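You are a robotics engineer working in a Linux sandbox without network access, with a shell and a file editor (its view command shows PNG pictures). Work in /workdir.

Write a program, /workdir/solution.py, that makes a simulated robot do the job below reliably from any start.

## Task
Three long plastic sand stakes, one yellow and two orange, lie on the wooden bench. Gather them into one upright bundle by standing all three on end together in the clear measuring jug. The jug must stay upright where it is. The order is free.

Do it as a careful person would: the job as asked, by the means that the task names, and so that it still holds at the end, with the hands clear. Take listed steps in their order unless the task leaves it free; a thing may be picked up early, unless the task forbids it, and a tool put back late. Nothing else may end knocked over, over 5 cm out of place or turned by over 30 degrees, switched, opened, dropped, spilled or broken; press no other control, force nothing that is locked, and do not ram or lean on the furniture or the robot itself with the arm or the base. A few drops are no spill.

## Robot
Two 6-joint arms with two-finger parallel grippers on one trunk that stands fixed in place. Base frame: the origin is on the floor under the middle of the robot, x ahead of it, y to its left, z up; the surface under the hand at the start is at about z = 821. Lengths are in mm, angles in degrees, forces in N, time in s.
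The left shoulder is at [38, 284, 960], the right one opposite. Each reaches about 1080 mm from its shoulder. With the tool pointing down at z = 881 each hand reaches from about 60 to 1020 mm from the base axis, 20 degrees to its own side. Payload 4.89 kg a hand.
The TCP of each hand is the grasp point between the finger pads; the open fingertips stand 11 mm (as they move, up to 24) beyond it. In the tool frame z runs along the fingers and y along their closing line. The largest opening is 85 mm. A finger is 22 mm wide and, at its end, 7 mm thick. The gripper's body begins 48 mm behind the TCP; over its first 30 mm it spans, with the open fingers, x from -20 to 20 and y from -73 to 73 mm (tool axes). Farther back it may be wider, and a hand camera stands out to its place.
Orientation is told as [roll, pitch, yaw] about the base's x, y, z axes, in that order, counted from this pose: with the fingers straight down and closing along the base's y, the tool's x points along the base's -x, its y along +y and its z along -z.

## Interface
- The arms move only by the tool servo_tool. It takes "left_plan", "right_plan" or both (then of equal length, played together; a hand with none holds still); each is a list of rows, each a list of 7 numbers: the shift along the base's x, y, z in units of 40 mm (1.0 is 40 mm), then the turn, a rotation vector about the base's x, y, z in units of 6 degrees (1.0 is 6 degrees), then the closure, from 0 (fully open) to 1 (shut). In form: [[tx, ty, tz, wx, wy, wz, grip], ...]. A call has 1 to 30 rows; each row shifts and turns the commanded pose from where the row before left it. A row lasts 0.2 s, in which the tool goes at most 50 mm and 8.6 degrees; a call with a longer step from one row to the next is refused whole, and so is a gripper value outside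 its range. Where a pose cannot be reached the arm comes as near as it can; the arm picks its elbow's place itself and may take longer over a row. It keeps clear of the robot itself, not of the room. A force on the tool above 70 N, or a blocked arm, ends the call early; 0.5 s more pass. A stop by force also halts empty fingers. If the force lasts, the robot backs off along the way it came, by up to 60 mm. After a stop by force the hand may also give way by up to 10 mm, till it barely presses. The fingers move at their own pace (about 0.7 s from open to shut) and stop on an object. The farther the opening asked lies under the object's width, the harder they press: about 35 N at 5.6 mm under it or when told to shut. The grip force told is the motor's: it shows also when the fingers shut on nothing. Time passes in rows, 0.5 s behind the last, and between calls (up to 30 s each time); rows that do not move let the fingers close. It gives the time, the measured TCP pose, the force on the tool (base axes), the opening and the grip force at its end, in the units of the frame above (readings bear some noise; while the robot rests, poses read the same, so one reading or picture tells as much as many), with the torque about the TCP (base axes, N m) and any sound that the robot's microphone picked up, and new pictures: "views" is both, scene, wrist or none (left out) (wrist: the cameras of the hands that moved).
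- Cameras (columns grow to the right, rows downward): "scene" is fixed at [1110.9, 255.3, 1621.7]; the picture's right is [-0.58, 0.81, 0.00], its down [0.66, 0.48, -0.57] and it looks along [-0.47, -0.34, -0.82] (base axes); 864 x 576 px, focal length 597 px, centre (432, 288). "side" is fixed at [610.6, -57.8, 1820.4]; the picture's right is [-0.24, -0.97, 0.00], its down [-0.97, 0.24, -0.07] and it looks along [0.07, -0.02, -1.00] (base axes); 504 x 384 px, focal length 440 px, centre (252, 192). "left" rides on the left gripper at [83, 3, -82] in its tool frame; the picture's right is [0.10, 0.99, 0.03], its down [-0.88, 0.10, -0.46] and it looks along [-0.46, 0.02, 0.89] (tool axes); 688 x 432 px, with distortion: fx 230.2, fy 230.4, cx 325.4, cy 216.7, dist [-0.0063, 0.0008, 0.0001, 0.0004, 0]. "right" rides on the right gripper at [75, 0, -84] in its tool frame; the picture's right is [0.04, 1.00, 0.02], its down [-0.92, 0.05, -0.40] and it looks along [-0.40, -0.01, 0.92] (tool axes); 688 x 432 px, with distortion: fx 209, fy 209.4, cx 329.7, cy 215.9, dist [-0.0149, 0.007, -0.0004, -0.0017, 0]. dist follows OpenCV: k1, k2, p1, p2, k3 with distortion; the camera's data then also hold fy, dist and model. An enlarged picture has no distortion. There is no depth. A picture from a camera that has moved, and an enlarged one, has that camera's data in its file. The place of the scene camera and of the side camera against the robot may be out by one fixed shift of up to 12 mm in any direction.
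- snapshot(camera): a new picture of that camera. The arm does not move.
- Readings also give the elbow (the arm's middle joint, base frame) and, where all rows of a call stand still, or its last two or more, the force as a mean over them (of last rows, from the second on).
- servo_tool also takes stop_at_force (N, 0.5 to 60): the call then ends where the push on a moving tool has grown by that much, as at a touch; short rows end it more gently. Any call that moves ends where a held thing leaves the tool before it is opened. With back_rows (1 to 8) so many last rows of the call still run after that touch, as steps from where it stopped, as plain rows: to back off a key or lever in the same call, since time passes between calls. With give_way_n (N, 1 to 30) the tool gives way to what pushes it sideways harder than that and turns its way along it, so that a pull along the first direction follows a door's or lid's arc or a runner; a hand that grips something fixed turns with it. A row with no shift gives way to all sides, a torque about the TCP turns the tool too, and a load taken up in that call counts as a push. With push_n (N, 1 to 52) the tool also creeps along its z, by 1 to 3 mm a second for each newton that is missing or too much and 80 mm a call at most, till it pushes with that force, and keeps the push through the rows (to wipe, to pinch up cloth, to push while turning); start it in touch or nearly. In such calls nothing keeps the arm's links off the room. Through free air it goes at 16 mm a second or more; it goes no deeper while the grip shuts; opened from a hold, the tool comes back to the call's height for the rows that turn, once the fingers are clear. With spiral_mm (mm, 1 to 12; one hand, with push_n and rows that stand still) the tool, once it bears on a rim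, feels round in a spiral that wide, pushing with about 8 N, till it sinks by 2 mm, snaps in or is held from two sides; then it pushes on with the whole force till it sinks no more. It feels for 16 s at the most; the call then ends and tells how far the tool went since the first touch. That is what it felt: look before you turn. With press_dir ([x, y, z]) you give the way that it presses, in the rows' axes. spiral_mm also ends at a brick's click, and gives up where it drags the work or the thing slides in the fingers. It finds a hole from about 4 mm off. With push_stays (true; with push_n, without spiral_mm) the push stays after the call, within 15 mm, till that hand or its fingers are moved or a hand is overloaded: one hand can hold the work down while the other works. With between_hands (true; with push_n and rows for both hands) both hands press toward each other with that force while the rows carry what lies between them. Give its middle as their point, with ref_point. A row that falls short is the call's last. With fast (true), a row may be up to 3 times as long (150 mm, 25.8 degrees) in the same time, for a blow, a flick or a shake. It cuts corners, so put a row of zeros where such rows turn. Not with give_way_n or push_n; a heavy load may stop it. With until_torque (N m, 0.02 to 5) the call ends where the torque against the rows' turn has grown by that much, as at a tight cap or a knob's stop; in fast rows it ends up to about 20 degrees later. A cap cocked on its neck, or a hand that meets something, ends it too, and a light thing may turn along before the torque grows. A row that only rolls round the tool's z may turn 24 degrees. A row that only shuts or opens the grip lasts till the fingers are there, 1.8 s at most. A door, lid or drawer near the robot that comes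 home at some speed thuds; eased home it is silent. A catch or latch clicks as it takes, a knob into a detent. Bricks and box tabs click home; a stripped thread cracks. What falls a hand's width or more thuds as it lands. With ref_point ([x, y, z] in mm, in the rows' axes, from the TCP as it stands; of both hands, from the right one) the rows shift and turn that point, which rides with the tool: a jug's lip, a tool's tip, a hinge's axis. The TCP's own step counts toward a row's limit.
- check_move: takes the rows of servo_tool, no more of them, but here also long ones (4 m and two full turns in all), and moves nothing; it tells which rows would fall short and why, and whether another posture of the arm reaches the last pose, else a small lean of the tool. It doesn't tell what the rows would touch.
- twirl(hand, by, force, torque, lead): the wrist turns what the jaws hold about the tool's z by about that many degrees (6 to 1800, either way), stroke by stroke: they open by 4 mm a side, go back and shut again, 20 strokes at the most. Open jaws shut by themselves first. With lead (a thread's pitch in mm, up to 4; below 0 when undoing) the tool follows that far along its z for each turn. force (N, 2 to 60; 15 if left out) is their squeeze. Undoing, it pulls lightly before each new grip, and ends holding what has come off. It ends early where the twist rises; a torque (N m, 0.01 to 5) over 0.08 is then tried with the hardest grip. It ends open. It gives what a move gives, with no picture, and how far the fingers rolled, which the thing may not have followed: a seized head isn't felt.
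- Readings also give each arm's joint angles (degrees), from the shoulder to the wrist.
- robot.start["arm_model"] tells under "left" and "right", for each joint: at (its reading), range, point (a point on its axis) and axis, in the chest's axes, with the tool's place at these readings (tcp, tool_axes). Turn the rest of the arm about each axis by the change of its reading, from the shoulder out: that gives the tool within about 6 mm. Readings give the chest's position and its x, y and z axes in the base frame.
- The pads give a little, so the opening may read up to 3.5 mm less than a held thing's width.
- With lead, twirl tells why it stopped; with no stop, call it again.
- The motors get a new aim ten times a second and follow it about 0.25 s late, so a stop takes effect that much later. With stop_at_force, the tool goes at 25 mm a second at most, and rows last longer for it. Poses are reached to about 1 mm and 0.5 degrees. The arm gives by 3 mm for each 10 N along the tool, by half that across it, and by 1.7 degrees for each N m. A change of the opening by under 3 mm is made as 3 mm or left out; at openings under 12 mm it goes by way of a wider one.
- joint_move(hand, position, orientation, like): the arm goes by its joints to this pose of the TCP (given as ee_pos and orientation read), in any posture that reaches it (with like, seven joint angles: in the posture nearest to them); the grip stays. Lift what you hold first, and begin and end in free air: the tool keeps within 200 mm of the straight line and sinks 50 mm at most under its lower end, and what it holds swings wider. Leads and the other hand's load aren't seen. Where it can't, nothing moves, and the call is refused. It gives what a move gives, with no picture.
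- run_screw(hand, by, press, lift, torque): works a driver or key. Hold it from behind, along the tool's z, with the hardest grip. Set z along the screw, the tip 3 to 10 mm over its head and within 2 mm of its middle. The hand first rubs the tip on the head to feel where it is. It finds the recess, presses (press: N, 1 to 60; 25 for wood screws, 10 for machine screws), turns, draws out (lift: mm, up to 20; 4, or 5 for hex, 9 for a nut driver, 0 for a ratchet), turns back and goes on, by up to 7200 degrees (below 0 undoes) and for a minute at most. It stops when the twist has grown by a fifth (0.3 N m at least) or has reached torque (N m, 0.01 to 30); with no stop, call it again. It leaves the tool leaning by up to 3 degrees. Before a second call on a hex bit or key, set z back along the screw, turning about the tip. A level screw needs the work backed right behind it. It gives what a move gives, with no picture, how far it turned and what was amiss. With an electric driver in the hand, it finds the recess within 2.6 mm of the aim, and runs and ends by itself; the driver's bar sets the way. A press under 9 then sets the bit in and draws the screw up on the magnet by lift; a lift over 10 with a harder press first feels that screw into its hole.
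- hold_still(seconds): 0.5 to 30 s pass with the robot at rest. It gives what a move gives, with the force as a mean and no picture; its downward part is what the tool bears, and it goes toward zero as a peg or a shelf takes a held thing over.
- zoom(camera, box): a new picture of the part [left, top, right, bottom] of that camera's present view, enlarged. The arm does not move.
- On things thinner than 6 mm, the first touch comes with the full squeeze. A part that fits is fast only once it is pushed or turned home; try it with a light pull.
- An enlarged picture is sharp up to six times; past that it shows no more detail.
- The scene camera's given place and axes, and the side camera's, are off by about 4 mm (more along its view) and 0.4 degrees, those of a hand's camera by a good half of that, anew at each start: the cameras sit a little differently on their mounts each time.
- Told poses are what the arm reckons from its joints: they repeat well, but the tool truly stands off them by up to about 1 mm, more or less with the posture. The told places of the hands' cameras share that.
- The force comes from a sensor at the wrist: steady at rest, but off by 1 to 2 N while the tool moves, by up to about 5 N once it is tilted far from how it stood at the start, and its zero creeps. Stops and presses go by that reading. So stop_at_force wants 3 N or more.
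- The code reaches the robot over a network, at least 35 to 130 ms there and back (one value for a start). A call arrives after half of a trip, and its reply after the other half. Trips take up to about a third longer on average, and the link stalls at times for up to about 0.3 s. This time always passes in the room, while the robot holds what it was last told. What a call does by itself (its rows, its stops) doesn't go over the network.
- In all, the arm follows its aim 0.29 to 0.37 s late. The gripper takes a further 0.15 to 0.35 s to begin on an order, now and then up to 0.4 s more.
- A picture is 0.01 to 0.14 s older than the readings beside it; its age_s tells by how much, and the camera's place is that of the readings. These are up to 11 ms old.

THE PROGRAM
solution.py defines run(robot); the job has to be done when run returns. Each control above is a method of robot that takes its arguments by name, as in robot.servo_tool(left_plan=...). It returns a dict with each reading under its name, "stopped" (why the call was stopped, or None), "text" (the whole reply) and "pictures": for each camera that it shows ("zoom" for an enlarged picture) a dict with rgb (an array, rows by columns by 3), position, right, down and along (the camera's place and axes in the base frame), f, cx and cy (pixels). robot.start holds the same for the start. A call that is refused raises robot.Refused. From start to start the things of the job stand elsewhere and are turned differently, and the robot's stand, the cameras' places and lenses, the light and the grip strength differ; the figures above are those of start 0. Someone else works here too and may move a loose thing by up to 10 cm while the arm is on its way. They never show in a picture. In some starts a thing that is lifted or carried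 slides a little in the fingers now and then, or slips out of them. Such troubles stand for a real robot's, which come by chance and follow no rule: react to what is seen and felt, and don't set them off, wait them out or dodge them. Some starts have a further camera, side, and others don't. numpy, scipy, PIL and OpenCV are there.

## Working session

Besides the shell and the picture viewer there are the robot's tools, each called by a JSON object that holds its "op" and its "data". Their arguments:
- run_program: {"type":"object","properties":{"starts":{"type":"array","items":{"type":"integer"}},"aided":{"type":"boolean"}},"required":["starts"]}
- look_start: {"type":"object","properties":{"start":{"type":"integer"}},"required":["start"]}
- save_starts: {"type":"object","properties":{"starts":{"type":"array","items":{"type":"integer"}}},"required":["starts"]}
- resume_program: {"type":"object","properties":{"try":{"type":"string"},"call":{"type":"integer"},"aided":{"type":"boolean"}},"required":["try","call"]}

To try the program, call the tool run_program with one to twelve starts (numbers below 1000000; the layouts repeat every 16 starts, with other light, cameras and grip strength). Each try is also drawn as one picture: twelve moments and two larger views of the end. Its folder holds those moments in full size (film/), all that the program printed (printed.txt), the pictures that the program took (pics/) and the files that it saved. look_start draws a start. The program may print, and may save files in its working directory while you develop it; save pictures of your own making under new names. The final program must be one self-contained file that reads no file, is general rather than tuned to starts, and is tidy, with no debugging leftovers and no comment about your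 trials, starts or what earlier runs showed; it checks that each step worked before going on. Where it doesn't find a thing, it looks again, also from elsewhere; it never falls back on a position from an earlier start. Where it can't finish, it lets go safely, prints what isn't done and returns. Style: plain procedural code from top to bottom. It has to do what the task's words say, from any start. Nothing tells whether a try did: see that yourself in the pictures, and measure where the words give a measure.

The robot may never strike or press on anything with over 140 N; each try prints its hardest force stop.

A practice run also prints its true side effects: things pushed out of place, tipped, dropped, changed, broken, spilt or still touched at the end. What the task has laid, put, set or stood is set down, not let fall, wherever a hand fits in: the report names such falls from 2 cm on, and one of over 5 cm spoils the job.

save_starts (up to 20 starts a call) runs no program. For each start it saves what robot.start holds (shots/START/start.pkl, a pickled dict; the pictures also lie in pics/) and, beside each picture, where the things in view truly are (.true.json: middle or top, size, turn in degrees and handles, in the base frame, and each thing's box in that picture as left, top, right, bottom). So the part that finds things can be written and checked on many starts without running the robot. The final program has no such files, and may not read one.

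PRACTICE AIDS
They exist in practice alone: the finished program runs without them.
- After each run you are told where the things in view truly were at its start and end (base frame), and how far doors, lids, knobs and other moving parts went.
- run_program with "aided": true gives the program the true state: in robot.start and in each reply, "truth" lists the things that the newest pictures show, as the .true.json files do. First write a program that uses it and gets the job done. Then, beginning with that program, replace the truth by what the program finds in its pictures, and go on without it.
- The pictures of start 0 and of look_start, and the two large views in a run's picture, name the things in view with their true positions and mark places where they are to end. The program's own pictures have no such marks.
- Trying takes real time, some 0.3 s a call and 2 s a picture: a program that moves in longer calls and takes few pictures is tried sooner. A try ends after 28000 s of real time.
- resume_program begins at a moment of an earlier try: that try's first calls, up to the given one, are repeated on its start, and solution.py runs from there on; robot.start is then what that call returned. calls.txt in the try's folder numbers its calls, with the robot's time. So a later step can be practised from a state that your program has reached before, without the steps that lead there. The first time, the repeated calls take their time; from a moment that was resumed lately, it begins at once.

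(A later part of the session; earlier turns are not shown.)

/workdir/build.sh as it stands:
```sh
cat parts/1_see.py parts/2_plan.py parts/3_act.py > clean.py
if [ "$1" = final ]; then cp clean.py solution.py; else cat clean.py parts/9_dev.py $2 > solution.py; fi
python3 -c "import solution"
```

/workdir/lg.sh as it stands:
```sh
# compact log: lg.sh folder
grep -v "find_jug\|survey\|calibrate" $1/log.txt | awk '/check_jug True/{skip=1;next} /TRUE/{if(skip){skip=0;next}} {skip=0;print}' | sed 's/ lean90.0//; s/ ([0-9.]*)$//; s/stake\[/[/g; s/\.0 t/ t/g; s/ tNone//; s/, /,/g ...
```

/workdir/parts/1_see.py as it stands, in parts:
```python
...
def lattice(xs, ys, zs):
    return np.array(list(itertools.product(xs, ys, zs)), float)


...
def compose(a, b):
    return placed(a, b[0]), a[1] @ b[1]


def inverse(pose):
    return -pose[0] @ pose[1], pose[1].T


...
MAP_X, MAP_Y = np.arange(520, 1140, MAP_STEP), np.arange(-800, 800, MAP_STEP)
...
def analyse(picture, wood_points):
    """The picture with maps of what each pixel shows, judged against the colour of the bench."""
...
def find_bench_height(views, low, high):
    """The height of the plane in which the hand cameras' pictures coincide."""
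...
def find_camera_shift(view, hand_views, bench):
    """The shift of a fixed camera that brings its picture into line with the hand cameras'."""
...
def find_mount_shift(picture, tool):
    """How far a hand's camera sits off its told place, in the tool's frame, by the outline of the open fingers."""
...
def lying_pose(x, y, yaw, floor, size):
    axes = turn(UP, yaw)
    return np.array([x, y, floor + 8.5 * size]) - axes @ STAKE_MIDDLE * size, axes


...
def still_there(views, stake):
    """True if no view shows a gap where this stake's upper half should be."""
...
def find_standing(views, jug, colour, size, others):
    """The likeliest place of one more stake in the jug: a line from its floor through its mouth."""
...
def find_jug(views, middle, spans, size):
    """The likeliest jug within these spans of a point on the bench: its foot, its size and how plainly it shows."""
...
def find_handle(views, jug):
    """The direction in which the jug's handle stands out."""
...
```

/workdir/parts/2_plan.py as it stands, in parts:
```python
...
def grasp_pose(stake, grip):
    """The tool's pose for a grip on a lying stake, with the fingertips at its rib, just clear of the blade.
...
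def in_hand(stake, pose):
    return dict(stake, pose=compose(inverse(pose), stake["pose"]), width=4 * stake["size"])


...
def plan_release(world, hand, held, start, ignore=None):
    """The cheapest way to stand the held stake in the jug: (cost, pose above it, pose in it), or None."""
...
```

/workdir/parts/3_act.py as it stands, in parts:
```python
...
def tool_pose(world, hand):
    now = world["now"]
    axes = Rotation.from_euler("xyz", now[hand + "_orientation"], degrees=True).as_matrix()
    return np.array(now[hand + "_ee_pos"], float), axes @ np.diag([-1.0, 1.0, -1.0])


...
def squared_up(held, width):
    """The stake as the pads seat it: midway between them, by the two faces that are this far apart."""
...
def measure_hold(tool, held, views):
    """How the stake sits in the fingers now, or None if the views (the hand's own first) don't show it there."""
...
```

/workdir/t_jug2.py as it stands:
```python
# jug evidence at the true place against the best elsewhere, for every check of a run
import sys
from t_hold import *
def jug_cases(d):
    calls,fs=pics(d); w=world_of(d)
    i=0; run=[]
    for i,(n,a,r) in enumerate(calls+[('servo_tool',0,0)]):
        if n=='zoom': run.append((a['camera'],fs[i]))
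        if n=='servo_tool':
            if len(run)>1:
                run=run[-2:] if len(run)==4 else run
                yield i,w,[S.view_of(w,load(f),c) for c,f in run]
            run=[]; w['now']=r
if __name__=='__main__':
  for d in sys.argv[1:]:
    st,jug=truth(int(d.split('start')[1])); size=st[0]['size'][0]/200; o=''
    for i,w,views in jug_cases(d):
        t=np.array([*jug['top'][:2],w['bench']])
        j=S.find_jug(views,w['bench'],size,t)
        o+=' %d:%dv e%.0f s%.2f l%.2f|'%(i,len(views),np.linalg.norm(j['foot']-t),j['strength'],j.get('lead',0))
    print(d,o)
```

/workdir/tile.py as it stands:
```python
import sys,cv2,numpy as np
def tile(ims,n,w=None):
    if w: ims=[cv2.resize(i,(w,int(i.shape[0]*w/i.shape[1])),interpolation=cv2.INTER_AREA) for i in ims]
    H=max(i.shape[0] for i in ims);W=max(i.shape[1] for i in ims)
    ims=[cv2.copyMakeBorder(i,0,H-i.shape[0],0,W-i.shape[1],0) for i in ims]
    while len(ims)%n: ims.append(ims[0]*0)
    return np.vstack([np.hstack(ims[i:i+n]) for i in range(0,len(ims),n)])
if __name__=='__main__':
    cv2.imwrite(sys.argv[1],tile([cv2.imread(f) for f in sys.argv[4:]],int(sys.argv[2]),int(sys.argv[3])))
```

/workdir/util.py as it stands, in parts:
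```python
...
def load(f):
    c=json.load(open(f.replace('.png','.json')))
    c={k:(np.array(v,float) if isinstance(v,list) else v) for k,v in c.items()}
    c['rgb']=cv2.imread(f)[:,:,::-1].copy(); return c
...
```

View /workdir/v/e.png

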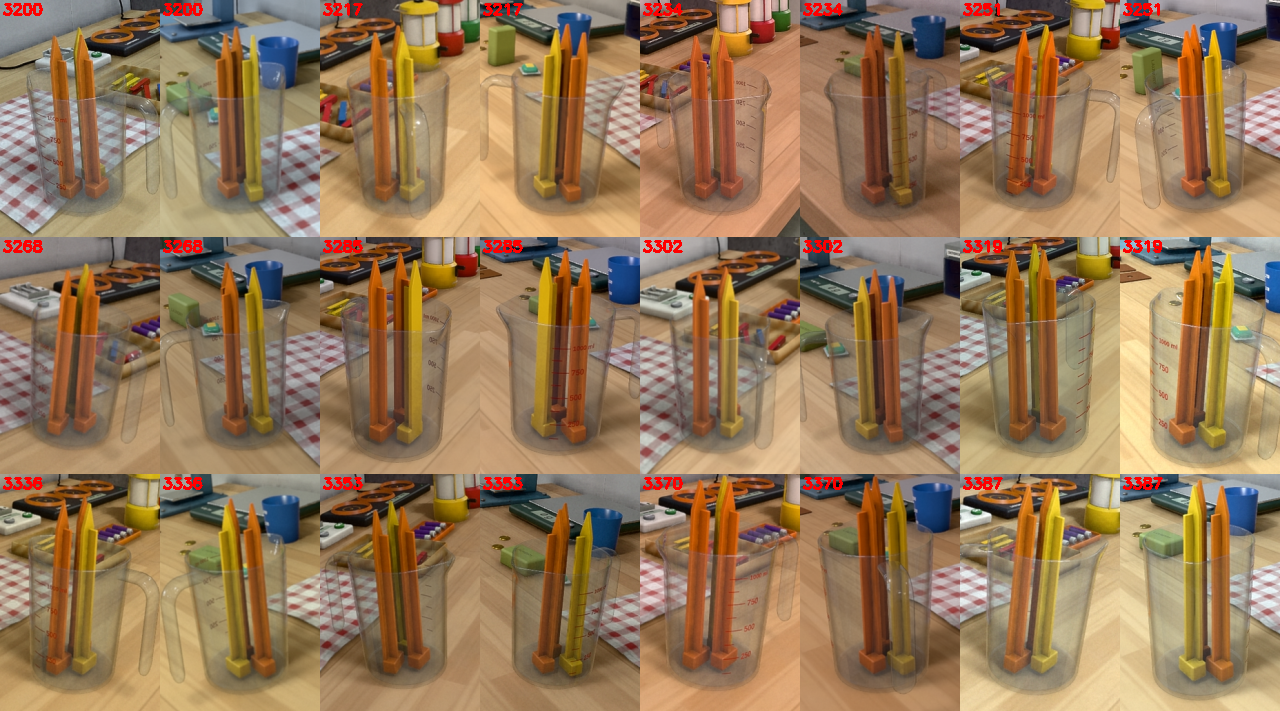

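View /workdir/runs/025_start3319/film.png

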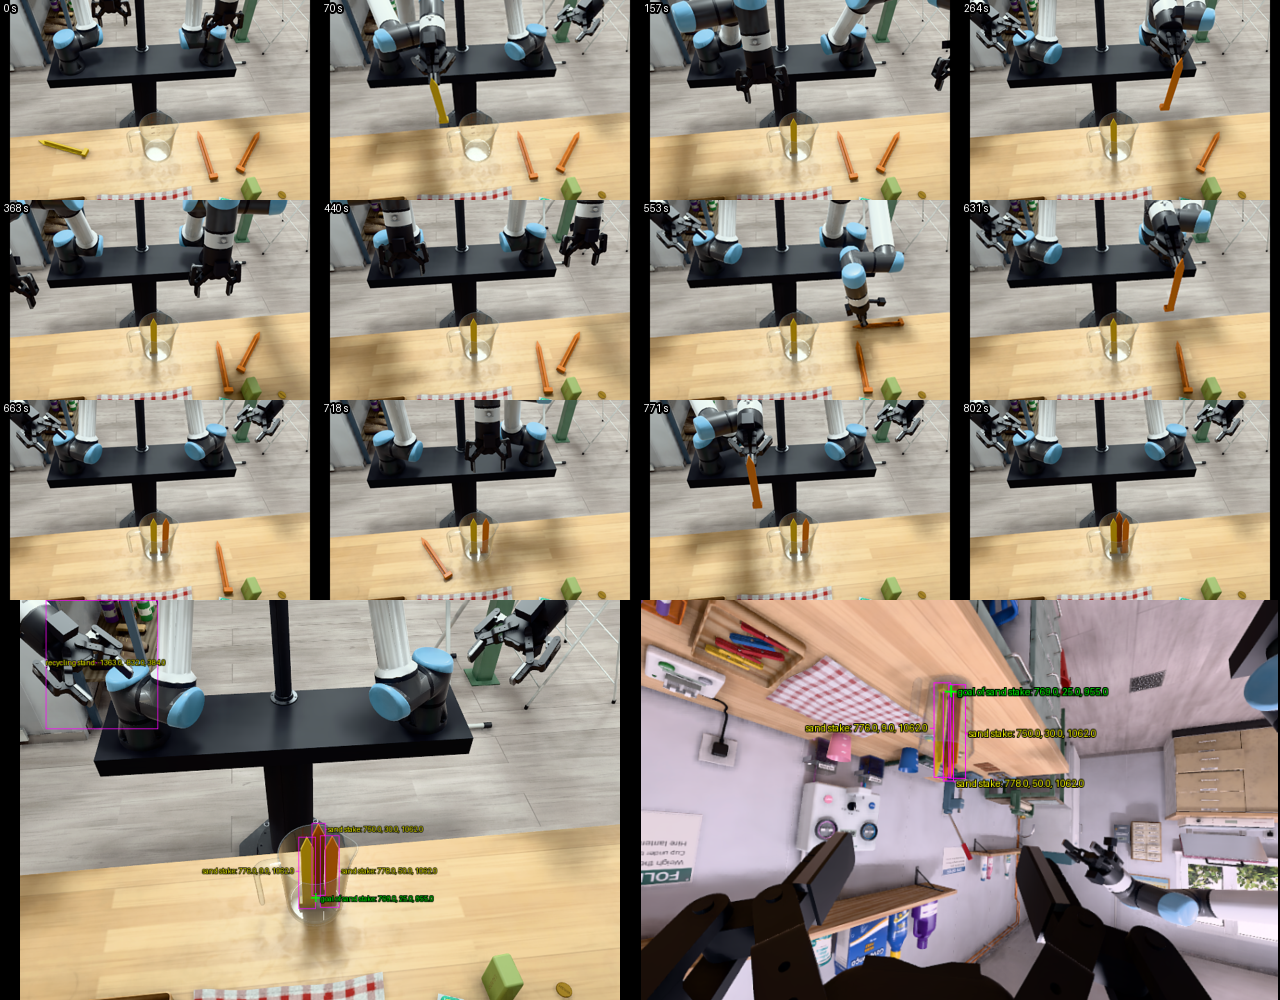

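```bash
cd /workdir && sh build.sh
```

```text
(no output)
```

{"op": "run_program", "data": {"starts": [3319,3217,3200,3302,3336], "aided": true}}

```text
start 3319: the program ran to its end; ended at 292 s after 168 calls; force stops 0; side effects: none; picture: runs/026_start3319/film.png
truly, at the start (base frame, mm): sand stake middle [720.0, -340.0, 960.0], turned 68.0 degrees; jug top [769.0, 25.0, 955.0], turned -83.0 degrees; recycling stand middle [-1363.0, -832.0, 384.0], turned -179.0 degrees; sand stake middle [799.0, 206.0, 960.0], turned 4.0 degrees; sand stake middle [803.0, 381.0, 960.0], turned -40.0 degrees
truly, at the end (base frame, mm): sand stake middle [780.0, 7.0, 1062.0], turned -175.0 degrees; jug top [769.0, 25.0, 955.0], turned -83.0 degrees; recycling stand middle [-1363.0, -832.0, 384.0], turned -179.0 degrees; sand stake middle [756.0, 25.0, 1062.0], turned 123.0 degrees; sand stake middle [781.0, 47.0, 1062.0], turned -175.0 degrees
truly, parts that move: yellow wind-up lantern light button slides from 0 (shut) to 3 (open) mm: -0 at the start, -0 to -0 on the way, -0 at the end; clothes peg jaw turns from 0 (shut) to 13 (open) degrees: -0 at the start, -0 to -0 on the way, -0 at the end; wind-up lantern crank turns from 0 (shut) to 360 (open) degrees: -0 at the start, -0 to -0 on the way, -0 at the end; yellow wind-up lantern bail turns from 0 (shut) to 90 (open) degrees: -0 at the start, -0 to -0 on the way, -0 at the end; clothes peg jaw turns from 0 (shut) to 13 (open) degrees: -0 at the start, -0 to -0 on the way, -0 at the end; clothes peg jaw turns from 0 (shut) to 13 (open) degrees: -0 at the start, -0 to -0 on the way, -0 at the end; clothes peg jaw turns from 0 (shut) to 13 (open) degrees: -0 at the start, -0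 to -0 on the way, -0 at the end; battery drawer slides from 0 (shut) to 385 (open) mm: 0 at the start, 0 to 0 on the way, 0 at the end
The fingers missed the yellow stake.
All three stakes stand upright in the jug.

start 3217: the program ran to its end; ended at 349 s after 212 calls; force stops 0; side effects: none; picture: runs/026_start3217/film.png
truly, at the start (base frame, mm): sand stake middle [784.0, -425.0, 859.0], turned 148.0 degrees; jug top [742.0, -150.0, 855.0], turned 136.0 degrees; recycling stand middle [-1191.0, -794.0, 339.0], turned -178.0 degrees; sand stake middle [775.0, 208.0, 859.0], turned -100.0 degrees; sand stake middle [685.0, 241.0, 859.0], turned -95.0 degrees; soap bar middle [894.0, 285.0, 889.0], turned -175.0 degrees; measuring jug middle [732.0, -140.0, 921.0], turned 136.0 degrees; wash token middle [900.0, 391.0, 852.0], turned -138.0 degrees; laundry capsule middle [916.0, 208.0, 859.0], turned -108.0 degrees; coin middle [931.0, 344.0, 852.0], turned -178.0 degrees; wash token middle [937.0, 431.0, 852.0], turned -178.0 degrees; token drawer middle [808.0, 185.0, 738.0], slid to 0.0 (shut 0.0, open 348.0); leather tab middle [893.0, 579.0, 852.0], turned -84.0 degrees; clothes peg jaw middle [899.0, -262.0, 865.0], turned to -0.0 degrees (shut 0.0, open 13.0)
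truly, at the end (base frame, mm): sand stake middle [728.0, -152.0, 951.0], turned -180.0 degrees; jug top [742.0, -150.0, 855.0], turned 136.0 degrees; recycling stand middle [-1191.0, -794.0, 339.0], turned -178.0 degrees; sand stake middle [750.0, -170.0, 951.0], turned -63.0 degrees; sand stake middle [751.0, -131.0, 951.0], turned -163.0 degrees
truly, parts that move: token drawer slides from 0 (shut) to 348 (open) mm: 0 at the start, 0 to 0 on the way, 0 at the end; clothes peg jaw turns from 0 (shut) to 13 (open) degrees: -0 at the start, -0 to -0 on the way, -0 at the end; clothes peg jaw turns from 0 (shut) to 13 (open) degrees: -0 at the start, -0 to -0 on the way, -0 at the end; clothes peg jaw turns from 0 (shut) to 13 (open) degrees: -0 at the start, -0 to -0 on the way, -0 at the end; clothes peg jaw turns from 0 (shut) to 13 (open) degrees: -0 at the start, -0 to -0 on the way, -0 at the end; yellow wind-up lantern light button slides from 0 (shut) to 3 (open) mm: -0 at the start, -0 to -0 on the way, -0 at the end; wind-up lantern crank turns from 0 (shut) to 360 (open) degrees: -0 at the start, -0 to -0 on the way, -0 at the end; yellow wind-up lantern bail turns from 0 (shut) to 90 (open) degrees: -0 at the start, -0 to -0 on the way, -0 at the end
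The hand met something above the yellow stake.
The hand met something above the yellow stake.
All three stakes stand upright in the jug.

start 3200: the program ran to its end; ended at 394 s after 242 calls; force stops 0; side effects: none; picture: runs/026_start3200/film.png
truly, at the start (base frame, mm): sand stake middle [784.0, -345.0, 829.0], turned 126.0 degrees; jug top [893.0, -62.0, 826.0], turned -179.0 degrees; recycling stand middle [-1177.0, -562.0, 327.0], turned 174.0 degrees; sand stake middle [830.0, 138.0, 829.0], turned 45.0 degrees; sand stake middle [706.0, 171.0, 829.0], turned -100.0 degrees; clothes peg jaw middle [891.0, -340.0, 833.0], turned to -0.0 degrees (shut 0.0, open 13.0); clothes peg middle [891.0, -335.0, 827.0], turned 90.0 degrees; clothes peg jaw middle [925.0, -351.0, 833.0], turned to -0.0 degrees (shut 0.0, open 13.0); clothes peg middle [923.0, -348.0, 827.0], turned 120.0 degrees; clothes peg jaw middle [938.0, -327.0, 833.0], turned to -0.0 degrees (shut 0.0, open 13.0); clothes peg middle [941.0, -331.0, 827.0], turned -61.0 degrees; rechargeable cell middle [930.0, -450.0, 831.0], turned -96.0 degrees; peg tray middle [951.0, -351.0, 832.0], turned -96.0 degrees; rechargeable cell middle [927.0, -476.0, 831.0], turned -96.0 degrees; clothes peg jaw middle [969.0, -365.0, 833.0], turned to -0.0 degrees (shut 0.0, open 13.0); rechargeable cell middle [924.0, -501.0, 831.0], turned -96.0 degrees
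truly, at the end (base frame, mm): sand stake middle [897.0, -86.0, 919.0], turned -4.0 degrees; jug top [893.0, -62.0, 826.0], turned -180.0 degrees; recycling stand middle [-1177.0, -562.0, 327.0], turned 174.0 degrees; sand stake middle [898.0, -48.0, 919.0], turned -4.0 degrees; sand stake middle [875.0, -63.0, 918.0], turned -4.0 degrees; yellow wind-up lantern light button middle [912.0, -619.0, 957.0], slid to -0.0 (shut 0.0, open 3.0); clothes peg jaw middle [891.0, -340.0, 833.0], turned to -0.0 degrees (shut 0.0, open 13.0); clothes peg middle [891.0, -335.0, 827.0], turned 90.0 degrees; yellow wind-up lantern bail middle [943.0, -622.0, 944.0], turned to -0.0 degrees (shut 0.0, open 90.0); wind-up lantern crank middle [864.0, -613.0, 862.0], turned to -0.0 degrees (shut 0.0, open 360.0); clothes peg jaw middle [925.0, -351.0, 833.0], turned to -0.0 degrees (shut 0.0, open 13.0); rechargeable cell middle [930.0, -450.0, 831.0], turned -96.0 degrees; clothes peg middle [923.0, -348.0, 827.0], turned 120.0 degrees; rechargeable cell middle [927.0, -476.0, 831.0], turned -96.0 degrees; wind-up lantern middle [912.0, -619.0, 887.0], turned -96.0 degrees; rechargeable cell middle [924.0, -501.0, 831.0], turned -96.0 degrees
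truly, parts that move: clothes peg jaw turns from 0 (shut) to 13 (open) degrees: -0 at the start, -0 to -0 on the way, -0 at the end; clothes peg jaw turns from 0 (shut) to 13 (open) degrees: -0 at the start, -0 to -0 on the way, -0 at the end; clothes peg jaw turns from 0 (shut) to 13 (open) degrees: -0 at the start, -0 to -0 on the way, -0 at the end; clothes peg jaw turns from 0 (shut) to 13 (open) degrees: -0 at the start, -0 to -0 on the way, -0 at the end; battery drawer slides from 0 (shut) to 335 (open) mm: 0 at the start, 0 to 0 on the way, 0 at the end; yellow wind-up lantern light button slides from 0 (shut) to 3 (open) mm: -0 at the start, -0 to -0 on the way, -0 at the end; wind-up lantern crank turns from 0 (shut) to 360 (open) degrees: -0 at the start, -0 to -0 on the way, -0 at the end; yellow wind-up lantern bail turns from 0 (shut) to 90 (open) degrees: -0 at the start, -0 to -0 on the way, -0 at the end
The fingers missed the orange stake.
The yellow stake slipped out of the fingers.
The yellow stake slipped out of the fingers.
The orange stake slipped out of the fingers.
All three stakes stand upright in the jug.

start 3302: the program ran to its end; ended at 268 s after 167 calls; force stops 0; side effects: none; picture: runs/026_start3302/film.png
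truly, at the start (base frame, mm): sand stake middle [729.0, -7.0, 824.0], turned 75.0 degrees; jug top [890.0, 16.0, 821.0], turned 155.0 degrees; recycling stand middle [-1101.0, -692.0, 320.0], turned -179.0 degrees; sand stake middle [783.0, 221.0, 824.0], turned -19.0 degrees; sand stake middle [704.0, 382.0, 824.0], turned 81.0 degrees; leather tab middle [950.0, 599.0, 818.0], turned -85.0 degrees; wash token middle [953.0, 416.0, 818.0], turned -139.0 degrees; measuring jug middle [876.0, 22.0, 885.0], turned 155.0 degrees; leather tab middle [949.0, 669.0, 818.0], turned -89.0 degrees; soap bar middle [945.0, 313.0, 830.0], turned -84.0 degrees
truly, at the end (base frame, mm): sand stake middle [912.0, -12.0, 915.0], turned 166.0 degrees; jug top [889.0, 16.0, 821.0], turned 155.0 degrees; recycling stand middle [-1101.0, -692.0, 320.0], turned -179.0 degrees; sand stake middle [866.0, 20.0, 914.0], turned -5.0 degrees; sand stake middle [897.0, 31.0, 915.0], turned -5.0 degrees; yellow wind-up lantern light button middle [994.0, -492.0, 954.0], slid to -0.0 (shut 0.0, open 3.0); soap bar middle [945.0, 313.0, 830.0], turned -84.0 degrees
truly, parts that move: clothes peg jaw turns from 0 (shut) to 13 (open) degrees: -0 at the start, -0 to -0 on the way, -0 at the end; clothes peg jaw turns from 0 (shut) to 13 (open) degrees: -0 at the start, -0 to -0 on the way, -0 at the end; clothes peg jaw turns from 0 (shut) to 13 (open) degrees: -0 at the start, -0 to -0 on the way, -0 at the end; yellow wind-up lantern light button slides from 0 (shut) to 3 (open) mm: -0 at the start, -0 to -0 on the way, -0 at the end; red camp lantern light button slides from 0 (shut) to 3 (open) mm: -0 at the start, -0 to -0 on the way, -0 at the end; wind-up lantern crank turns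 from 0 (shut) to 360 (open) degrees: -0 at the start, -0 to -0 on the way, -0 at the end; yellow wind-up lantern bail turns from 0 (shut) to 90 (open) degrees: -0 at the start, -0 to -0 on the way, -0 at the end; red camp lantern bail turns from 0 (shut) to 90 (open) degrees: -0 at the start, -0 to -0 on the way, -0 at the end
The orange stake slipped out of the fingers.
All three stakes stand upright in the jug.

start 3336: the program ran to its end; ended at 211 s after 138 calls; force stops 0; side effects: none; picture: runs/026_start3336/film.png
truly, at the start (base frame, mm): sand stake middle [847.0, -171.0, 858.0], turned 93.0 degrees; jug top [775.0, 55.0, 854.0], turned -177.0 degrees; recycling stand middle [-1151.0, -755.0, 340.0], turned -178.0 degrees; sand stake middle [675.0, 259.0, 858.0], turned -69.0 degrees; sand stake middle [814.0, 351.0, 858.0], turned 66.0 degrees; measuring jug middle [761.0, 54.0, 920.0], turned -177.0 degrees
truly, at the end (base frame, mm): sand stake middle [760.0, 51.0, 950.0], turned 0.0 degrees; jug top [775.0, 55.0, 854.0], turned -177.0 degrees; recycling stand middle [-1151.0, -755.0, 340.0], turned -178.0 degrees; sand stake middle [783.0, 71.0, 950.0], turned 5.0 degrees; sand stake middle [784.0, 32.0, 950.0], turned 5.0 degrees
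truly, parts that move: clothes peg jaw turns from 0 (shut) to 13 (open) degrees: -0 at the start, -0 to -0 on the way, -0 at the end; clothes peg jaw turns from 0 (shut) to 13 (open) degrees: -0 at the start, -0 to -0 on the way, -0 at the end; clothes peg jaw turns from 0 (shut) to 13 (open) degrees: -0 at the start, -0 to -0 on the way, -0 at the end; yellow wind-up lantern light button slides from 0 (shut) to 3 (open) mm: -0 at the start, -0 to -0 on the way, -0 at the end; wind-up lantern crank turns from 0 (shut) to 360 (open) degrees: -0 at the start, -0 to -0 on the way, -0 at the end; red camp lantern light button slides from 0 (shut) to 3 (open) mm: -0 at the start, -0 to -0 on the way, -0 at the end; yellow wind-up lantern bail turns from 0 (shut) to 90 (open) degrees: -0 at the start, -0 to -0 on the way, -0 at the end; red camp lantern bail turns from 0 (shut) to 90 (open) degrees: -0 at the start, -0 to -0 on the way, -0 at the end
All three stakes stand upright in the jug.
```

```bash
cd /workdir && cp old/solution_025.py solution.py; grep -v "fit_lying\|feel_down" runs/026_start3319/log.txt | cut -c1-150 | head -70
```

```text
[8 6s] calibrate {'left': array([ 0.5, -2.1, -0.8]), 'right': array([ 3. , -0.2, -4.7]), 'scene': array([-8.3,  2.6,  2.2])} bench 950.5 (1.4)
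[16 15s] survey edge -0.01 638 size 1.053 lying 3 (6.0)
[16 15s] find_jug [766.2  29.5 950.5] s1.069 str0.30 span 250 (2.8)
[25 32s] find_jug [770.9  26.9 950.5] s1.054 str0.34 span 128 (1.1)
[32 36s] find_jug [768.4  29.3 950.5] s1.030 str0.39 span 4 (0.2)
[32 36s] find_jug [764.4  16.6 950.5] s1.056 str0.39 span 128 (0.3)
[32 36s] inspect_jug check_jug True 
     TRUE stake[720, -340, 960] y68.0 t0 jug[769, 25, 955] y-83.0 tNone stake[799, 206, 960] y4.0 t0 stake[803, 381, 960] y-40.0 t0 (0.8)
[32 36s] plan_next right [ 714.2 -345.5   68.5] (-152, 180, 17) cost 6.3/7.7  (1.0)
[41 63s] pick_up FAILED
     TRUE stake[795, -280, 960] y77.0 t0 jug[769, 25, 955] y-83.0 tNone stake[799, 206, 960] y4.0 t0 stake[803, 381, 960] y-40.0 t0 (0.3)
[50 72s] survey edge -0.00 652 size 1.053 lying 3 (5.8)
[59 85s] find_jug [768.8  28.9 950.5] s1.032 str0.39 span 4 (0.2)
[59 85s] find_jug [764.5  16.1 950.5] s1.056 str0.40 span 128 (0.3)
[59 85s] inspect_jug check_jug True 
     TRUE stake[795, -280, 960] y77.0 t0 jug[769, 25, 955] y-83.0 tNone stake[799, 206, 960] y4.0 t0 stake[803, 381, 960] y-40.0 t0 (0.7)
[59 85s] plan_next right [ 789.4 -282.4   77.1] (-152, 0, 17) cost 7.2/8.5  (1.0)
[74 122s] measure_hold d[-4.9  0.  -0.7] pitch -0.4 gap 4.4 yellow mid[ 786.7  -82.4 1255.2] yaw167 lean0.6 s1.108 m0.81
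     TRUE stake[788, -83, 1254] y141.0 t90 jug[769, 25, 955] y-83.0 tNone stake[799, 206, 960] y4.0 t0 stake[803, 381, 960] y-40.0 t0 (0.1)
[78 122s] find_jug [766.9  30.4 950.5] s1.071 str0.48 span 4 (0.2)
[78 122s] find_jug [766.9  30.4 950.5] s1.071 str0.48 span 128 (0.2)
[78 122s] plan_release cost 0.3 yaw 0 (0.0)
[81 138s] lower_into_jug dz -1.5
     TRUE stake[783, 6, 1063] y165.0 t88 jug[769, 25, 955] y-83.0 tNone stake[799, 206, 960] y4.0 t0 stake[803, 381, 960] y-40.0 t0 (0.0)
[85 138s] find_jug [767.   30.2 950.5] s1.070 str0.48 span 4 (0.2)
[85 138s] find_jug [767.1  30.3 950.5] s1.070 str0.48 span 128 (0.2)
[95 150s] find_jug [770.6  28.2 950.5] s1.056 str0.37 span 4 (0.2)
[95 150s] find_jug [764.4  16.2 950.5] s1.054 str0.37 span 128 (0.3)
[95 150s] inspect_jug check_jug True yellow mid[ 780.6    6.3 1064.1] yaw81 lean0.1 s1.108 m0.81
     TRUE stake[780, 7, 1062] y-171.0 t90 jug[769, 25, 955] y-83.0 tNone stake[799, 206, 960] y4.0 t0 stake[803, 381, 960] y-40.0 t0 (0.7)
[95 150s] plan_next left [797.4 378.6 320.3] (-152, 0, 17) cost 6.8/8.9  (2.1)
[110 189s] measure_hold d[ 0.3  0.  -0.9] pitch 0.2 gap 4.4 orange mid[ 782.3  183.1 1296.7] yaw-175 lean1.8 s1.058 m0.85
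     TRUE stake[780, 7, 1062] y-171.0 t90 jug[769, 25, 955] y-83.0 tNone stake[799, 206, 960] y4.0 t0 stake[783, 181, 1300] y-174.0 t88 (0.1)
[114 189s] find_jug [764.6  16.2 950.5] s1.054 str0.51 span 4 (0.2)
[114 189s] find_jug [764.6  16.2 950.5] s1.054 str0.51 span 128 (0.2)
[114 189s] plan_release cost 0.2 yaw 0 (0.2)
[117 207s] lower_into_jug dz -1.9
     TRUE stake[780, 7, 1062] y-175.0 t90 jug[769, 25, 955] y-83.0 tNone stake[799, 206, 960] y4.0 t0 stake[784, 46, 1063] y168.0 t89 (0.0)
[121 207s] find_jug [764.3  16.1 950.5] s1.056 str0.50 span 4 (0.1)
[121 207s] find_jug [764.3  16.  950.5] s1.056 str0.50 span 128 (0.2)
[131 219s] find_jug [770.6  27.6 950.5] s1.055 str0.33 span 4 (0.2)
[131 219s] find_jug [764.6  16.1 950.5] s1.054 str0.35 span 128 (0.3)
[131 219s] inspect_jug check_jug True yellow mid[ 780.6    6.3 1064.1] yaw81 lean0.1 s1.108 m0.81 | orange mid[ 780.3   48.4 1059.3] yaw83 lean0.3 s1.
     TRUE stake[780, 7, 1062] y-175.0 t90 jug[769, 25, 955] y-83.0 tNone stake[799, 206, 960] y4.0 t0 stake[781, 47, 1062] y-176.0 t90 (0.8)
[131 219s] plan_next left [795.  204.3   4.2] (-152, 0, 17) cost 7.0/9.9  (1.8)
[147 260s] measure_hold d[ 0.4  0.  -1. ] pitch 0.2 gap 4.4 orange mid[ 751.4  156.3 1295. ] yaw-174 lean1.5 s1.071 m0.87
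     TRUE stake[780, 7, 1062] y-175.0 t90 jug[769, 25, 955] y-83.0 tNone stake[752, 154, 1297] y-174.0 t89 stake[781, 47, 1062] y-176.0 t90 (0.1)
[151 260s] find_jug [764.9  16.  950.5] s1.056 str0.48 span 4 (0.2)
[151 260s] find_jug [764.9  16.  950.5] s1.055 str0.48 span 128 (0.2)
[151 260s] plan_release cost 0.4 yaw 0 (0.3)
[154 279s] lower_into_jug dz -2.4
     TRUE stake[780, 7, 1062] y175.0 t90 jug[769, 25, 955] y-83.0 tNone stake[759, 25, 1062] y174.0 t89 stake[781, 47, 1062] y175.0 t90 (0.0)
[158 279s] find_jug [765.2  15.7 950.5] s1.050 str0.48 span 4 (0.2)
[158 279s] find_jug [765.2  15.7 950.5] s1.050 str0.48 span 128 (0.2)
[168 291s] find_jug [770.9  27.6 950.5] s1.056 str0.33 span 4 (0.2)
[168 291s] find_jug [765.2  16.3 950.5] s1.050 str0.35 span 128 (0.3)
[168 291s] inspect_jug check_jug True yellow mid[ 780.6    6.3 1064.1] yaw81 lean0.1 s1.108 m0.81 | orange mid[ 780.3   48.4 1059.3] yaw83 lean0.3 s1.
     TRUE stake[780, 7, 1062] y-175.0 t90 jug[769, 25, 955] y-83.0 tNone stake[756, 25, 1062] y123.0 t90 stake[781, 47, 1062] y-175.0 t90 (0.8)
```

```bash
cd /workdir && awk '{c=substr($4,1,2); if(c=="se")c="M"; else if(c=="sn")c="s"; else c="z"; if(NR%20==1) printf "\n%s %s: ", $1,$2; printf "%s", c}' runs/025_start3319/calls.txt; echo; ls runs/025_start3319/pics | grep png | sed -n '1,24p' | tr '\n' ' '; cat t_jug4.py | head -30; cat util.py; for s in 3217 3200 3302; do echo == $s; grep -A1 "calibrate\|SHORT\|FAILED\|GONE" runs/026_start$s/log.txt | grep -v "^--\|fit_lying\|find_jug" | sed 's/the force on the tool changed by as much as was asked; the commanded pose now lies on the row.s line, as far along as the tool got//' | cut -c1-190 | uniq; done
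```

```text
1 2.8: MsssMsssMsssMsssMMMs
21 29.8: zszszMszszszMMszMMMM
41 62.7: MMMsszszszszMMMszszM
61 93.3: MMMszszszMMszMMMMMMs
81 133.7: szszszszMMMMMMsssMss
101 160.4: sMMMszszszMMszMMMMMM
121 211.7: MsssMsssMMMszszszMMs
141 236.4: zMMMMMMMsszszszszMMM
161 278.5: MMMMsssMsssMMMszszsz
181 310.9: MMszMMMMMMsszszszszM
201 350.0: MMMMMsssMsssMMMszszs
221 380.4: zMMszMMMMMMMsszszszs
241 416.7: zMMMMMMMsssMsssMMMsz
261 453.0: szszMMszMMMMMMMMMMMM
281 510.9: sssMsssMMMszszszMMsz
301 541.8: MMMMMMsszszszszMMMMM
321 582.9: MsssMsssMMMszszszMMs
341 608.0: zMMMMMMsszszszszMMMs
361 650.3: zszMMMMszszszMMszMMM
381 691.3: MMMMMMMMsssMsssMMMsz
401 727.6: szszMMMszMMMMMMMsszs
421 770.5: zszszMMMszszMMMMszsz
441 801.3: sz
000_left.png 000_right.png 000_scene.png 000_side.png 002_left.png 003_right.png 004_scene.png 006_left.png 007_right.png 008_scene.png 010_left.png 011_right.png 012_scene.png 014_left.png 015_right.png 016_scene.png 021_left.png 023_zoom.png 024_right.png 025_zoom.png 026_scene.png 027_zoom.png 029_left.png 030_zoom.png import sys
from t_jug2 import *
rng=np.random.default_rng(0)
for d in sys.argv[1:]:
    st,jug=truth(int(d.split('start')[1])); size=st[0]['size'][0]/200; T=[];F=[]
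    for i,w,views in list(jug_cases(d))[:9]:
        t=np.array([*jug['top'][:2],w['bench']])
        best=S.find_jug(views,t,(128,128),size)['strength']; here=S.find_jug(views,t,(4,4),size)['strength']
        T.append((here,here/best))
        for k in range(3):
            f=S.find_jug(views,t+S.heading(rng.uniform(0,360))*rng.uniform(30,100),(4,4),size)['strength']; F.append((f,f/best))
    print(d[5:],'true min %.2f ratio %.2f'%tuple(np.min(T,0)),' false p50 %.2f %.2f'%tuple(np.median(F,0)),'p90 %.2f %.2f'%tuple(np.percentile(F,90,axis=0)),'max %.2f %.2f'%tuple(np.max(F,0)))
import json,cv2,numpy as np,glob,pickle
from tile import tile
def load(f):
    c=json.load(open(f.replace('.png','.json')))
    c={k:(np.array(v,float) if isinstance(v,list) else v) for k,v in c.items()}
    c['rgb']=cv2.imread(f)[:,:,::-1].copy(); return c
def truth(s):
    for d in (s,s%16,s%16+16):
        fs=glob.glob(f'shots/{d}/pics/*.true.json')
        if fs: break
    st={};jug=None
    for f in fs:
        for t in json.load(open(f))['things']:
            if t['name']=='sand stake': st[tuple(t['centre'])]=t
            if t['name']=='jug': jug=t
    return list(st.values()),jug
def project(view, points):
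    d = np.asarray(points, float) - view["position"]
    depth = np.maximum(d @ view["along"], 1.0)
    x, y = d @ view["right"] / depth, d @ view["down"] / depth
    if view.get("dist") is not None:
        k1, k2, p1, p2, k3 = view["dist"]
        r2 = np.minimum(x * x + y * y, 4.0)
        gain = 1 + r2 * (k1 + r2 * (k2 + r2 * k3))
        x, y = x * gain + 2 * p1 * x * y + p2 * (r2 + 2 * x * x), y * gain + 2 * p2 * x * y + p1 * (r2 + 2 * y * y)
    return np.stack([view["cx"] + view["f"] * x, view["cy"] + view.get("fy", view["f"]) * y], -1)
== 3217
[8 5s] calibrate {'left': array([ 1.3, -1.5,  1.4]), 'right': array([ 2.4,  0.7, -1.1]), 'scene': array([-3.7,  3.3,  3.9])} bench 852.6 (1.2)
[109 171s] move SHORT stopped in row 4 (right hand):  [('right', array([ 840.8, -457.9,  923.6]), array([ 839.7, -457.7,  885.1]), 42.4)]
     TRUE stake[784, -425, 859] y148.0 t0 jug[742, -150, 855] y136.0 tNone stake[749, -170, 951] y-5.0 t90 stake[751, -131, 951] y-162.0 t90 (0.0)
[109 171s] pick_up FAILED
     TRUE stake[784, -425, 859] y148.0 t0 jug[742, -150, 855] y136.0 tNone stake[749, -170, 951] y-5.0 t90 stake[751, -131, 951] y-162.0 t90 (0.2)
[130 203s] move SHORT stopped in row 5 (right hand):  [('right', array([ 840.4, -457. ,  921.6]), array([ 839.6, -457.7,  885.1]), 41.5)]
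     TRUE stake[784, -425, 859] y148.0 t0 jug[742, -150, 855] y136.0 tNone stake[749, -170, 951] y-5.0 t90 stake[751, -131, 951] y-162.0 t90 (0.0)
[130 203s] pick_up FAILED
     TRUE stake[784, -425, 859] y148.0 t0 jug[742, -150, 855] y136.0 tNone stake[749, -170, 951] y-5.0 t90 stake[751, -131, 951] y-162.0 t90 (0.2)
== 3200
[8 5s] calibrate {'left': array([ 3.6, -3.4,  4.3]), 'right': array([-3. ,  2.3,  3.7]), 'scene': array([-12.4,   7.6, -10.1])} bench 822.0 (1.5)
[39 56s] pick_up FAILED
     TRUE stake[784, -345, 829] y126.0 t0 jug[893, -62, 826] y-179.0 tNone stake[830, 138, 829] y45.0 t0 stake[736, 87, 829] y-102.0 t0 (0.3)
[65 101s] move SHORT stopped in row 7 (right hand): the held thing left the tool; the commanded pose is now the measured one [('right', array([ 822.3, -387.2, 1094.9]), array([ 884.3, -175.9
     TRUE stake[775, -363, 829] y123.0 t0 jug[893, -62, 826] y-179.0 tNone stake[830, 138, 829] y45.0 t0 stake[736, 87, 829] y-102.0 t0 (0.0)
[65 101s] carry FAILED
     TRUE stake[775, -363, 829] y123.0 t0 jug[893, -62, 826] y-179.0 tNone stake[830, 138, 829] y45.0 t0 stake[736, 87, 829] y-102.0 t0 (0.1)
[90 144s] move SHORT stopped in row 4 (right hand): the held thing left the tool; the commanded pose is now the measured one [('right', array([ 809.7, -413.7,  892.5]), array([ 809.5, -413.4
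     TRUE stake[777, -364, 829] y128.0 t0 jug[893, -62, 826] y-179.0 tNone stake[830, 138, 829] y45.0 t0 stake[736, 87, 829] y-102.0 t0 (0.0)
[116 191s] move SHORT stopped in row 4 (left hand): the held thing left the tool; the commanded pose is now the measured one [('left', array([746.1, 148.8, 992.1]), array([ 883.4,   49. , 11
     TRUE stake[777, -364, 829] y128.0 t0 jug[893, -62, 826] y-179.0 tNone stake[830, 138, 829] y45.0 t0 stake[739, 93, 829] y-99.0 t0 (0.0)
[116 191s] carry FAILED
     TRUE stake[777, -364, 829] y128.0 t0 jug[893, -62, 826] y-179.0 tNone stake[830, 138, 829] y45.0 t0 stake[739, 93, 829] y-99.0 t0 (0.1)
== 3302
[8 5s] calibrate {'left': array([ 1.1,  1.3, -0.6]), 'right': array([ 2.2, -0.4, -1.4]), 'scene': array([ -0.7,  -1.1, -14.2])} bench 820.5 (1.2)
[77 123s] move SHORT stopped in row 8 (left hand): the held thing left the tool; the commanded pose is now the measured one [('left', array([ 735. ,  231.2, 1049.8]), array([ 874.2,  120.8, 
     TRUE stake[729, -7, 824] y75.0 t0 jug[889, 16, 821] y155.0 tNone stake[777, 192, 827] y-9.0 t126 stake[897, 31, 915] y-9.0 t91 (0.0)
[77 123s] carry FAILED
     TRUE stake[729, -7, 824] y75.0 t0 jug[889, 16, 821] y155.0 tNone stake[777, 192, 827] y-9.0 t126 stake[897, 31, 915] y-9.0 t91 (0.1)
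```

```bash
cd /workdir && cat > t_rep.py <<'E'
import sys,pickle,glob,numpy as np,clean as S
from util import load
np.set_printoptions(precision=1,suppress=True)
def replay(d,aided):
    L=pickle.load(open(aided+'/calls.pkl','rb')); w={'now':L[0][2]}
    cam=lambda p:(p['position'],np.stack([p['right'],p['down'],p['along']],-1))
    rel={h:S.compose(S.inverse(cam(load(glob.glob(aided+'/pics/00[23]_%s.png'%h)[0]))),S.tool_pose(w,h)) for h in S.HANDS}
    pic=lambda n,c='*':load(sorted(glob.glob(d+'/pics/%03d_%s.png'%(n,c)))[0])
    sh={h:S.find_mount_shift(pic(0,h),S.compose(cam(pic(0,h)),rel[h])) for h in S.HANDS}
    W={'bench':np.mean([S.compose(cam(pic(0,h)),rel[h])[0][2] for h in S.HANDS])-270}
    def view(n,c):
        p=pic(n,c if n==0 else '*'); s=sh.get(c,np.zeros(3))
        if c in S.HANDS: s=S.compose(cam(p),rel[c])[1]@s
        return S.analyse(dict(p,position=p['position']+s),S.lattice(np.arange(700,880,12),np.arange(-600,600,12),[W['bench']]))
    vs=[view(n,c) for n,c in zip((2,3,6,7),S.HANDS*2)]
    W['bench']=S.find_bench_height(vs,W['bench']-160,W['bench']+130); sh['scene']=S.find_camera_shift(view(0,'scene'),vs,W['bench'])
    W['views']=[view(n,c) for n,c in zip((10,11,14,15,12,16),S.HANDS*2+('scene',)*2)]; W['shifts']=sh
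    return W,view
if __name__=='__main__':
    W,view=replay('runs/025_start3319','runs/026_start3319'); print(W['shifts'],W['bench'])
    j=S.find_jug(W['views'],np.array([S.MAP_X.mean(),0,W['bench']]),(250,520),1.053)
    vs=[view(23,'left'),view(25,'right'),view(27,'scene')]
    j=S.find_jug(vs+vs[:2]+W['views'][:4],j['foot'],(128,128),j['size']); print(j)
    fs=sorted(glob.glob('runs/025_start3319/pics/*.png'))
    for a,b,c,e in zip(fs,fs[1:],fs[2:],fs[3:]):
        if 'right' in a and 'zoom' in b and 'scene' in c and 80<int(a[-13:-10])<170:
            n=[int(x.split('/')[-1][:3]) for x in (b,e)]
            h=S.find_jug([view(n[0],'right'),view(n[1],'scene')],j['foot'],(4,4),j['size']); print(n,h['foot'],round(h['strength'],2),round(np.linalg.norm(h['foot']-j['foot']),1))
E
python3 t_rep.py; sh lg.sh runs/026_start3302 | sed -n '16,48p' | grep -v "m0.[56]" | cut -c1-150; grep plan_next runs/026_start3217/log.txt; ls runs/026_start3217/pics | grep png | awk -F_ '$1>100 && $1<112' | tr '\n' ' '
```

```text
{'left': array([ 0.4, -1.6, -0.9]), 'right': array([ 2.7, -0.5, -4.2]), 'scene': array([-7.9,  2.5,  2.6])} 950.3468877240002
{'foot': array([771.7,  26.8, 950.3]), 'size': np.float64(1.0546604209411408), 'strength': np.float64(0.3431749680293035)}
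[95, 97] [761.5  24.3 950.3] 0.2 10.5
[99, 101] [765.8  16.8 950.3] 0.49 11.6
[124, 126] [765.4  16.8 950.3] 0.5 11.8
[154, 156] [765.4  16.8 950.3] 0.5 11.8
[71 104s] fit_lying orange mid[782.1 220.  824.6] yaw-19 s0.944 m0.98
[73 113s] feel_down True [722.0,240.7,840.9] F[0.6,0.5,1.5]
[73 113s] fit_lying orange mid[782.1 220.  824.6] yaw-19 s0.944 m0.98
[77 121s] SOUND ['heard: thud']
[77 123s] move SHORT stopped in row 8 (left hand): the held thing left the tool [('left',([ 735. , 231.2,1049.8]),([ 874.2, 120.8,1192.4]),0.0)]
     TRUE [729,-7,824] y75 t0 jug[889,16,821] y155 [777,192,827] y-9 t126 [897,31,915] y-9 t91
[77 123s] carry FAILED
     TRUE [729,-7,824] y75 t0 jug[889,16,821] y155 [777,192,827] y-9 t126 [897,31,915] y-9 t91
[86 133s] fit_lying yellow mid[727.7  -6.9 833. ] yaw76 s0.940 m0.89
[86 133s] fit_lying orange mid[771.8 194.8 831.4] yaw-10 s0.941 m0.93
[93 142s] plan_next right [727.7  -6.9  75.9] (-152,0,17) cost 7.5/10.5 
[97 154s] fit_lying yellow mid[731.   -5.3 824.6] yaw76 s0.948 m0.98
[99 163s] feel_down True [715.9,-67.1,841.5] F[1.1,0.8,-0.2]
[99 163s] fit_lying yellow mid[730.9  -5.6 825.2] yaw76 s0.946 m0.98
[108 177s] measure_hold d[-5.7  0.   7.1] pitch -3.8 gap 3.6 yellow mid[ 897.8 -143.2 1132.5] yaw-6 lean2.3 s0.946 m0.86
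     TRUE [899,-146,1130] y-6 t92 jug[889,16,821] y155 [777,192,827] y-9 t126 [897,31,915] y-9 t91
[112 177s] plan_release cost 1.6 yaw -15
[115 192s] feel_down True [873.8,-0.3,986.3] F[2.2,-1.9,1.6]
[115 192s] lower_into_jug dz 8.8
     TRUE [894,-8,915] y160 t88 jug[889,16,821] y155 [777,192,827] y-9 t126 [897,31,915] y-3 t91
[129 203s] find_standing yellow mid[913.5 -16.3 916.6] yaw169 lean12.2 s0.946 m0.82
[129 203s] plan_next left [771.8 194.8 349.9] (-152,180,17) cost 6.9/11.9 
[133 211s] fit_lying orange mid[785.2 193.8 825.4] yaw-9 s0.966 m0.93
[135 220s] feel_down True [722.2,204.5,841.0] F[0.6,0.6,1.1]
[135 220s] fit_lying orange mid[785.7 193.8 824.8] yaw-9 s0.968 m0.93
[145 235s] measure_hold d[ 6.9  0.  -5.3] pitch -0.1 gap 6.0 orange mid[ 864.7  143.2 1135.9] yaw-115 lean4.0 s0.968 m0.82
     TRUE [912,-12,915] y166 t77 jug[889,16,821] y155 [867,146,1136] y-120 t96 [897,31,915] y-5 t91
[149 235s] plan_release cost 3.8 yaw 5
[152 252s] feel_down True [849.0,16.2,972.4] F[1.7,2.3,2.1]
[152 252s] lower_into_jug dz -1.8
     TRUE [912,-12,915] y166 t77 jug[889,16,821] y155 [872,22,915] y-149 t92 [897,31,915] y-9 t91
[30 27s] plan_next left [680.5 238.8 264.9] (-152, 180, 17) cost 6.4/7.6  (0.8)
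[67 88s] plan_next left [770.7 206.3 260.4] (-152, 180, 17) cost 7.4/9.2  (1.4)
[104 156s] plan_next right [ 783.2 -424.4  147.7] (-152, 180, 17) cost 10.7/11.9  (0.4)
[125 188s] plan_next right [ 782.  -423.3  147.7] (-152, 180, 17) cost 28.5/30.0  (0.6)
[146 220s] plan_next right [ 781.9 -423.2  147.9] (-30, 0, 17) cost 6.8/6.8 LAY (2.9)
[176 286s] plan_next right [ 716.8 -469.4  300. ] (-152, 0, 17) cost 6.3/9.1  (2.0)
103_right.png 104_zoom.png 105_scene.png 106_zoom.png 
```

```bash
cd /workdir && ls runs/025_start3319/pics | grep png | awk -F_ '$1>82 && $1<100' | tr '\n' ' '; ls runs/026_start3217/pics | grep png | awk -F_ '$1>110 && $1<135' | tr '\n' ' '; cat > t_rep2.py <<'E'
from t_rep import *
import cv2
from tile import tile
d,a='runs/025_start3319','runs/026_start3319'
W,view=replay(d,a)
L=pickle.load(open(a+'/calls.pkl','rb')); cam=lambda p:(p['position'],np.stack([p['right'],p['down'],p['along']],-1))
rel=S.compose(S.inverse(cam(load(a+'/pics/002_left.png'))),S.tool_pose({'now':L[0][2]},'left'))
tool=S.compose(cam(load(d+'/pics/093_left.png')),rel); print(tool)
st={'colour':'orange','size':1.07,'floor':950.5,'doubt':0,'pose':S.lying_pose(800,200,4,950.5,1.07)}
vs=[view(93,'left'),view(95,'right'),view(97,'scene')]
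held=S.in_hand(st,S.grasp_pose(st,(-152,0,17)))
r=S.measure_hold(tool,S.squared_up(held,4.4),vs); print(r and (r['match'],r['pose'][0]-held['pose'][0]))
jug={'foot':np.array([771.7,26.8,950.3]),'size':1.055}
jug['handle']=S.find_handle([view(23,'left'),view(25,'right'),view(27,'scene')],jug); print(jug)
y={'colour':'yellow','size':1.07,'doubt':0,'pose':(np.array([781,6.5,963.]),np.array([[0,0,-1],[0,-1,0],[-1,0,0.]]))}
w={'jug':jug,'standing':[y],'lying':[],'bench':950.3,'size':1.07,'watched':jug['foot']}
js=[view(99,'right'),view(101,'scene')]
print(S.still_there(js,y), S.plan_release(w,'left',r or held,tool))
f=S.find_standing(js,jug,'yellow',1.07,[]); print(f); w['standing']=[f]; print(S.plan_release(w,'left',r or held,tool))
E
python3 t_rep2.py
```

```text
083_zoom.png 093_left.png 094_right.png 095_zoom.png 096_scene.png 097_zoom.png 098_right.png 099_zoom.png 113_left.png 114_zoom.png 115_right.png 116_zoom.png 117_scene.png 118_zoom.png 122_right.png 123_zoom.png 128_left.png 129_right.png 130_scene.png 132_left.png 133_right.png 134_scene.png (array([ 761.5,  188.9, 1361.6]), array([[ 0.3,  0. ,  1. ],
       [ 0.1, -1. ,  0. ],
       [ 0.9,  0.1, -0.3]]))
None
{'foot': array([771.7,  26.8, 950.3]), 'size': 1.055, 'handle': np.float64(276.0)}
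True (np.float64(2.8203640446181404), (array([ 762.7,   54.4, 1373.5]), array([[-0.3, -0. ,  0.9],
       [-0. ,  1. ,  0. ],
       [-0.9, -0. , -0.3]])), (array([ 762.7,   47.4, 1132.7]), array([[-0.3, -0. ,  0.9],
       [-0. ,  1. ,  0. ],
       [-0.9, -0. , -0.3]])))
{'colour': 'yellow', 'pose': (array([772.4,   8.1, 962.5]), array([[-0.1,  0.4, -0.9],
       [-0. , -0.9, -0.4],
       [-1. ,  0. ,  0.1]])), 'size': 1.07, 'match': np.float32(0.9920492), 'doubt': 5.0}
(np.float64(8.70292806754578), (array([ 748.1,   58.8, 1373.5]), array([[-0.3, -0.1,  0.9],
       [-0. ,  1. ,  0.1],
       [-0.9, -0. , -0.3]])), (array([ 750.1,   52.1, 1132.7]), array([[-0.3, -0.1,  0.9],
       [-0. ,  1. ,  0.1],
       [-0.9, -0. , -0.3]])))
```

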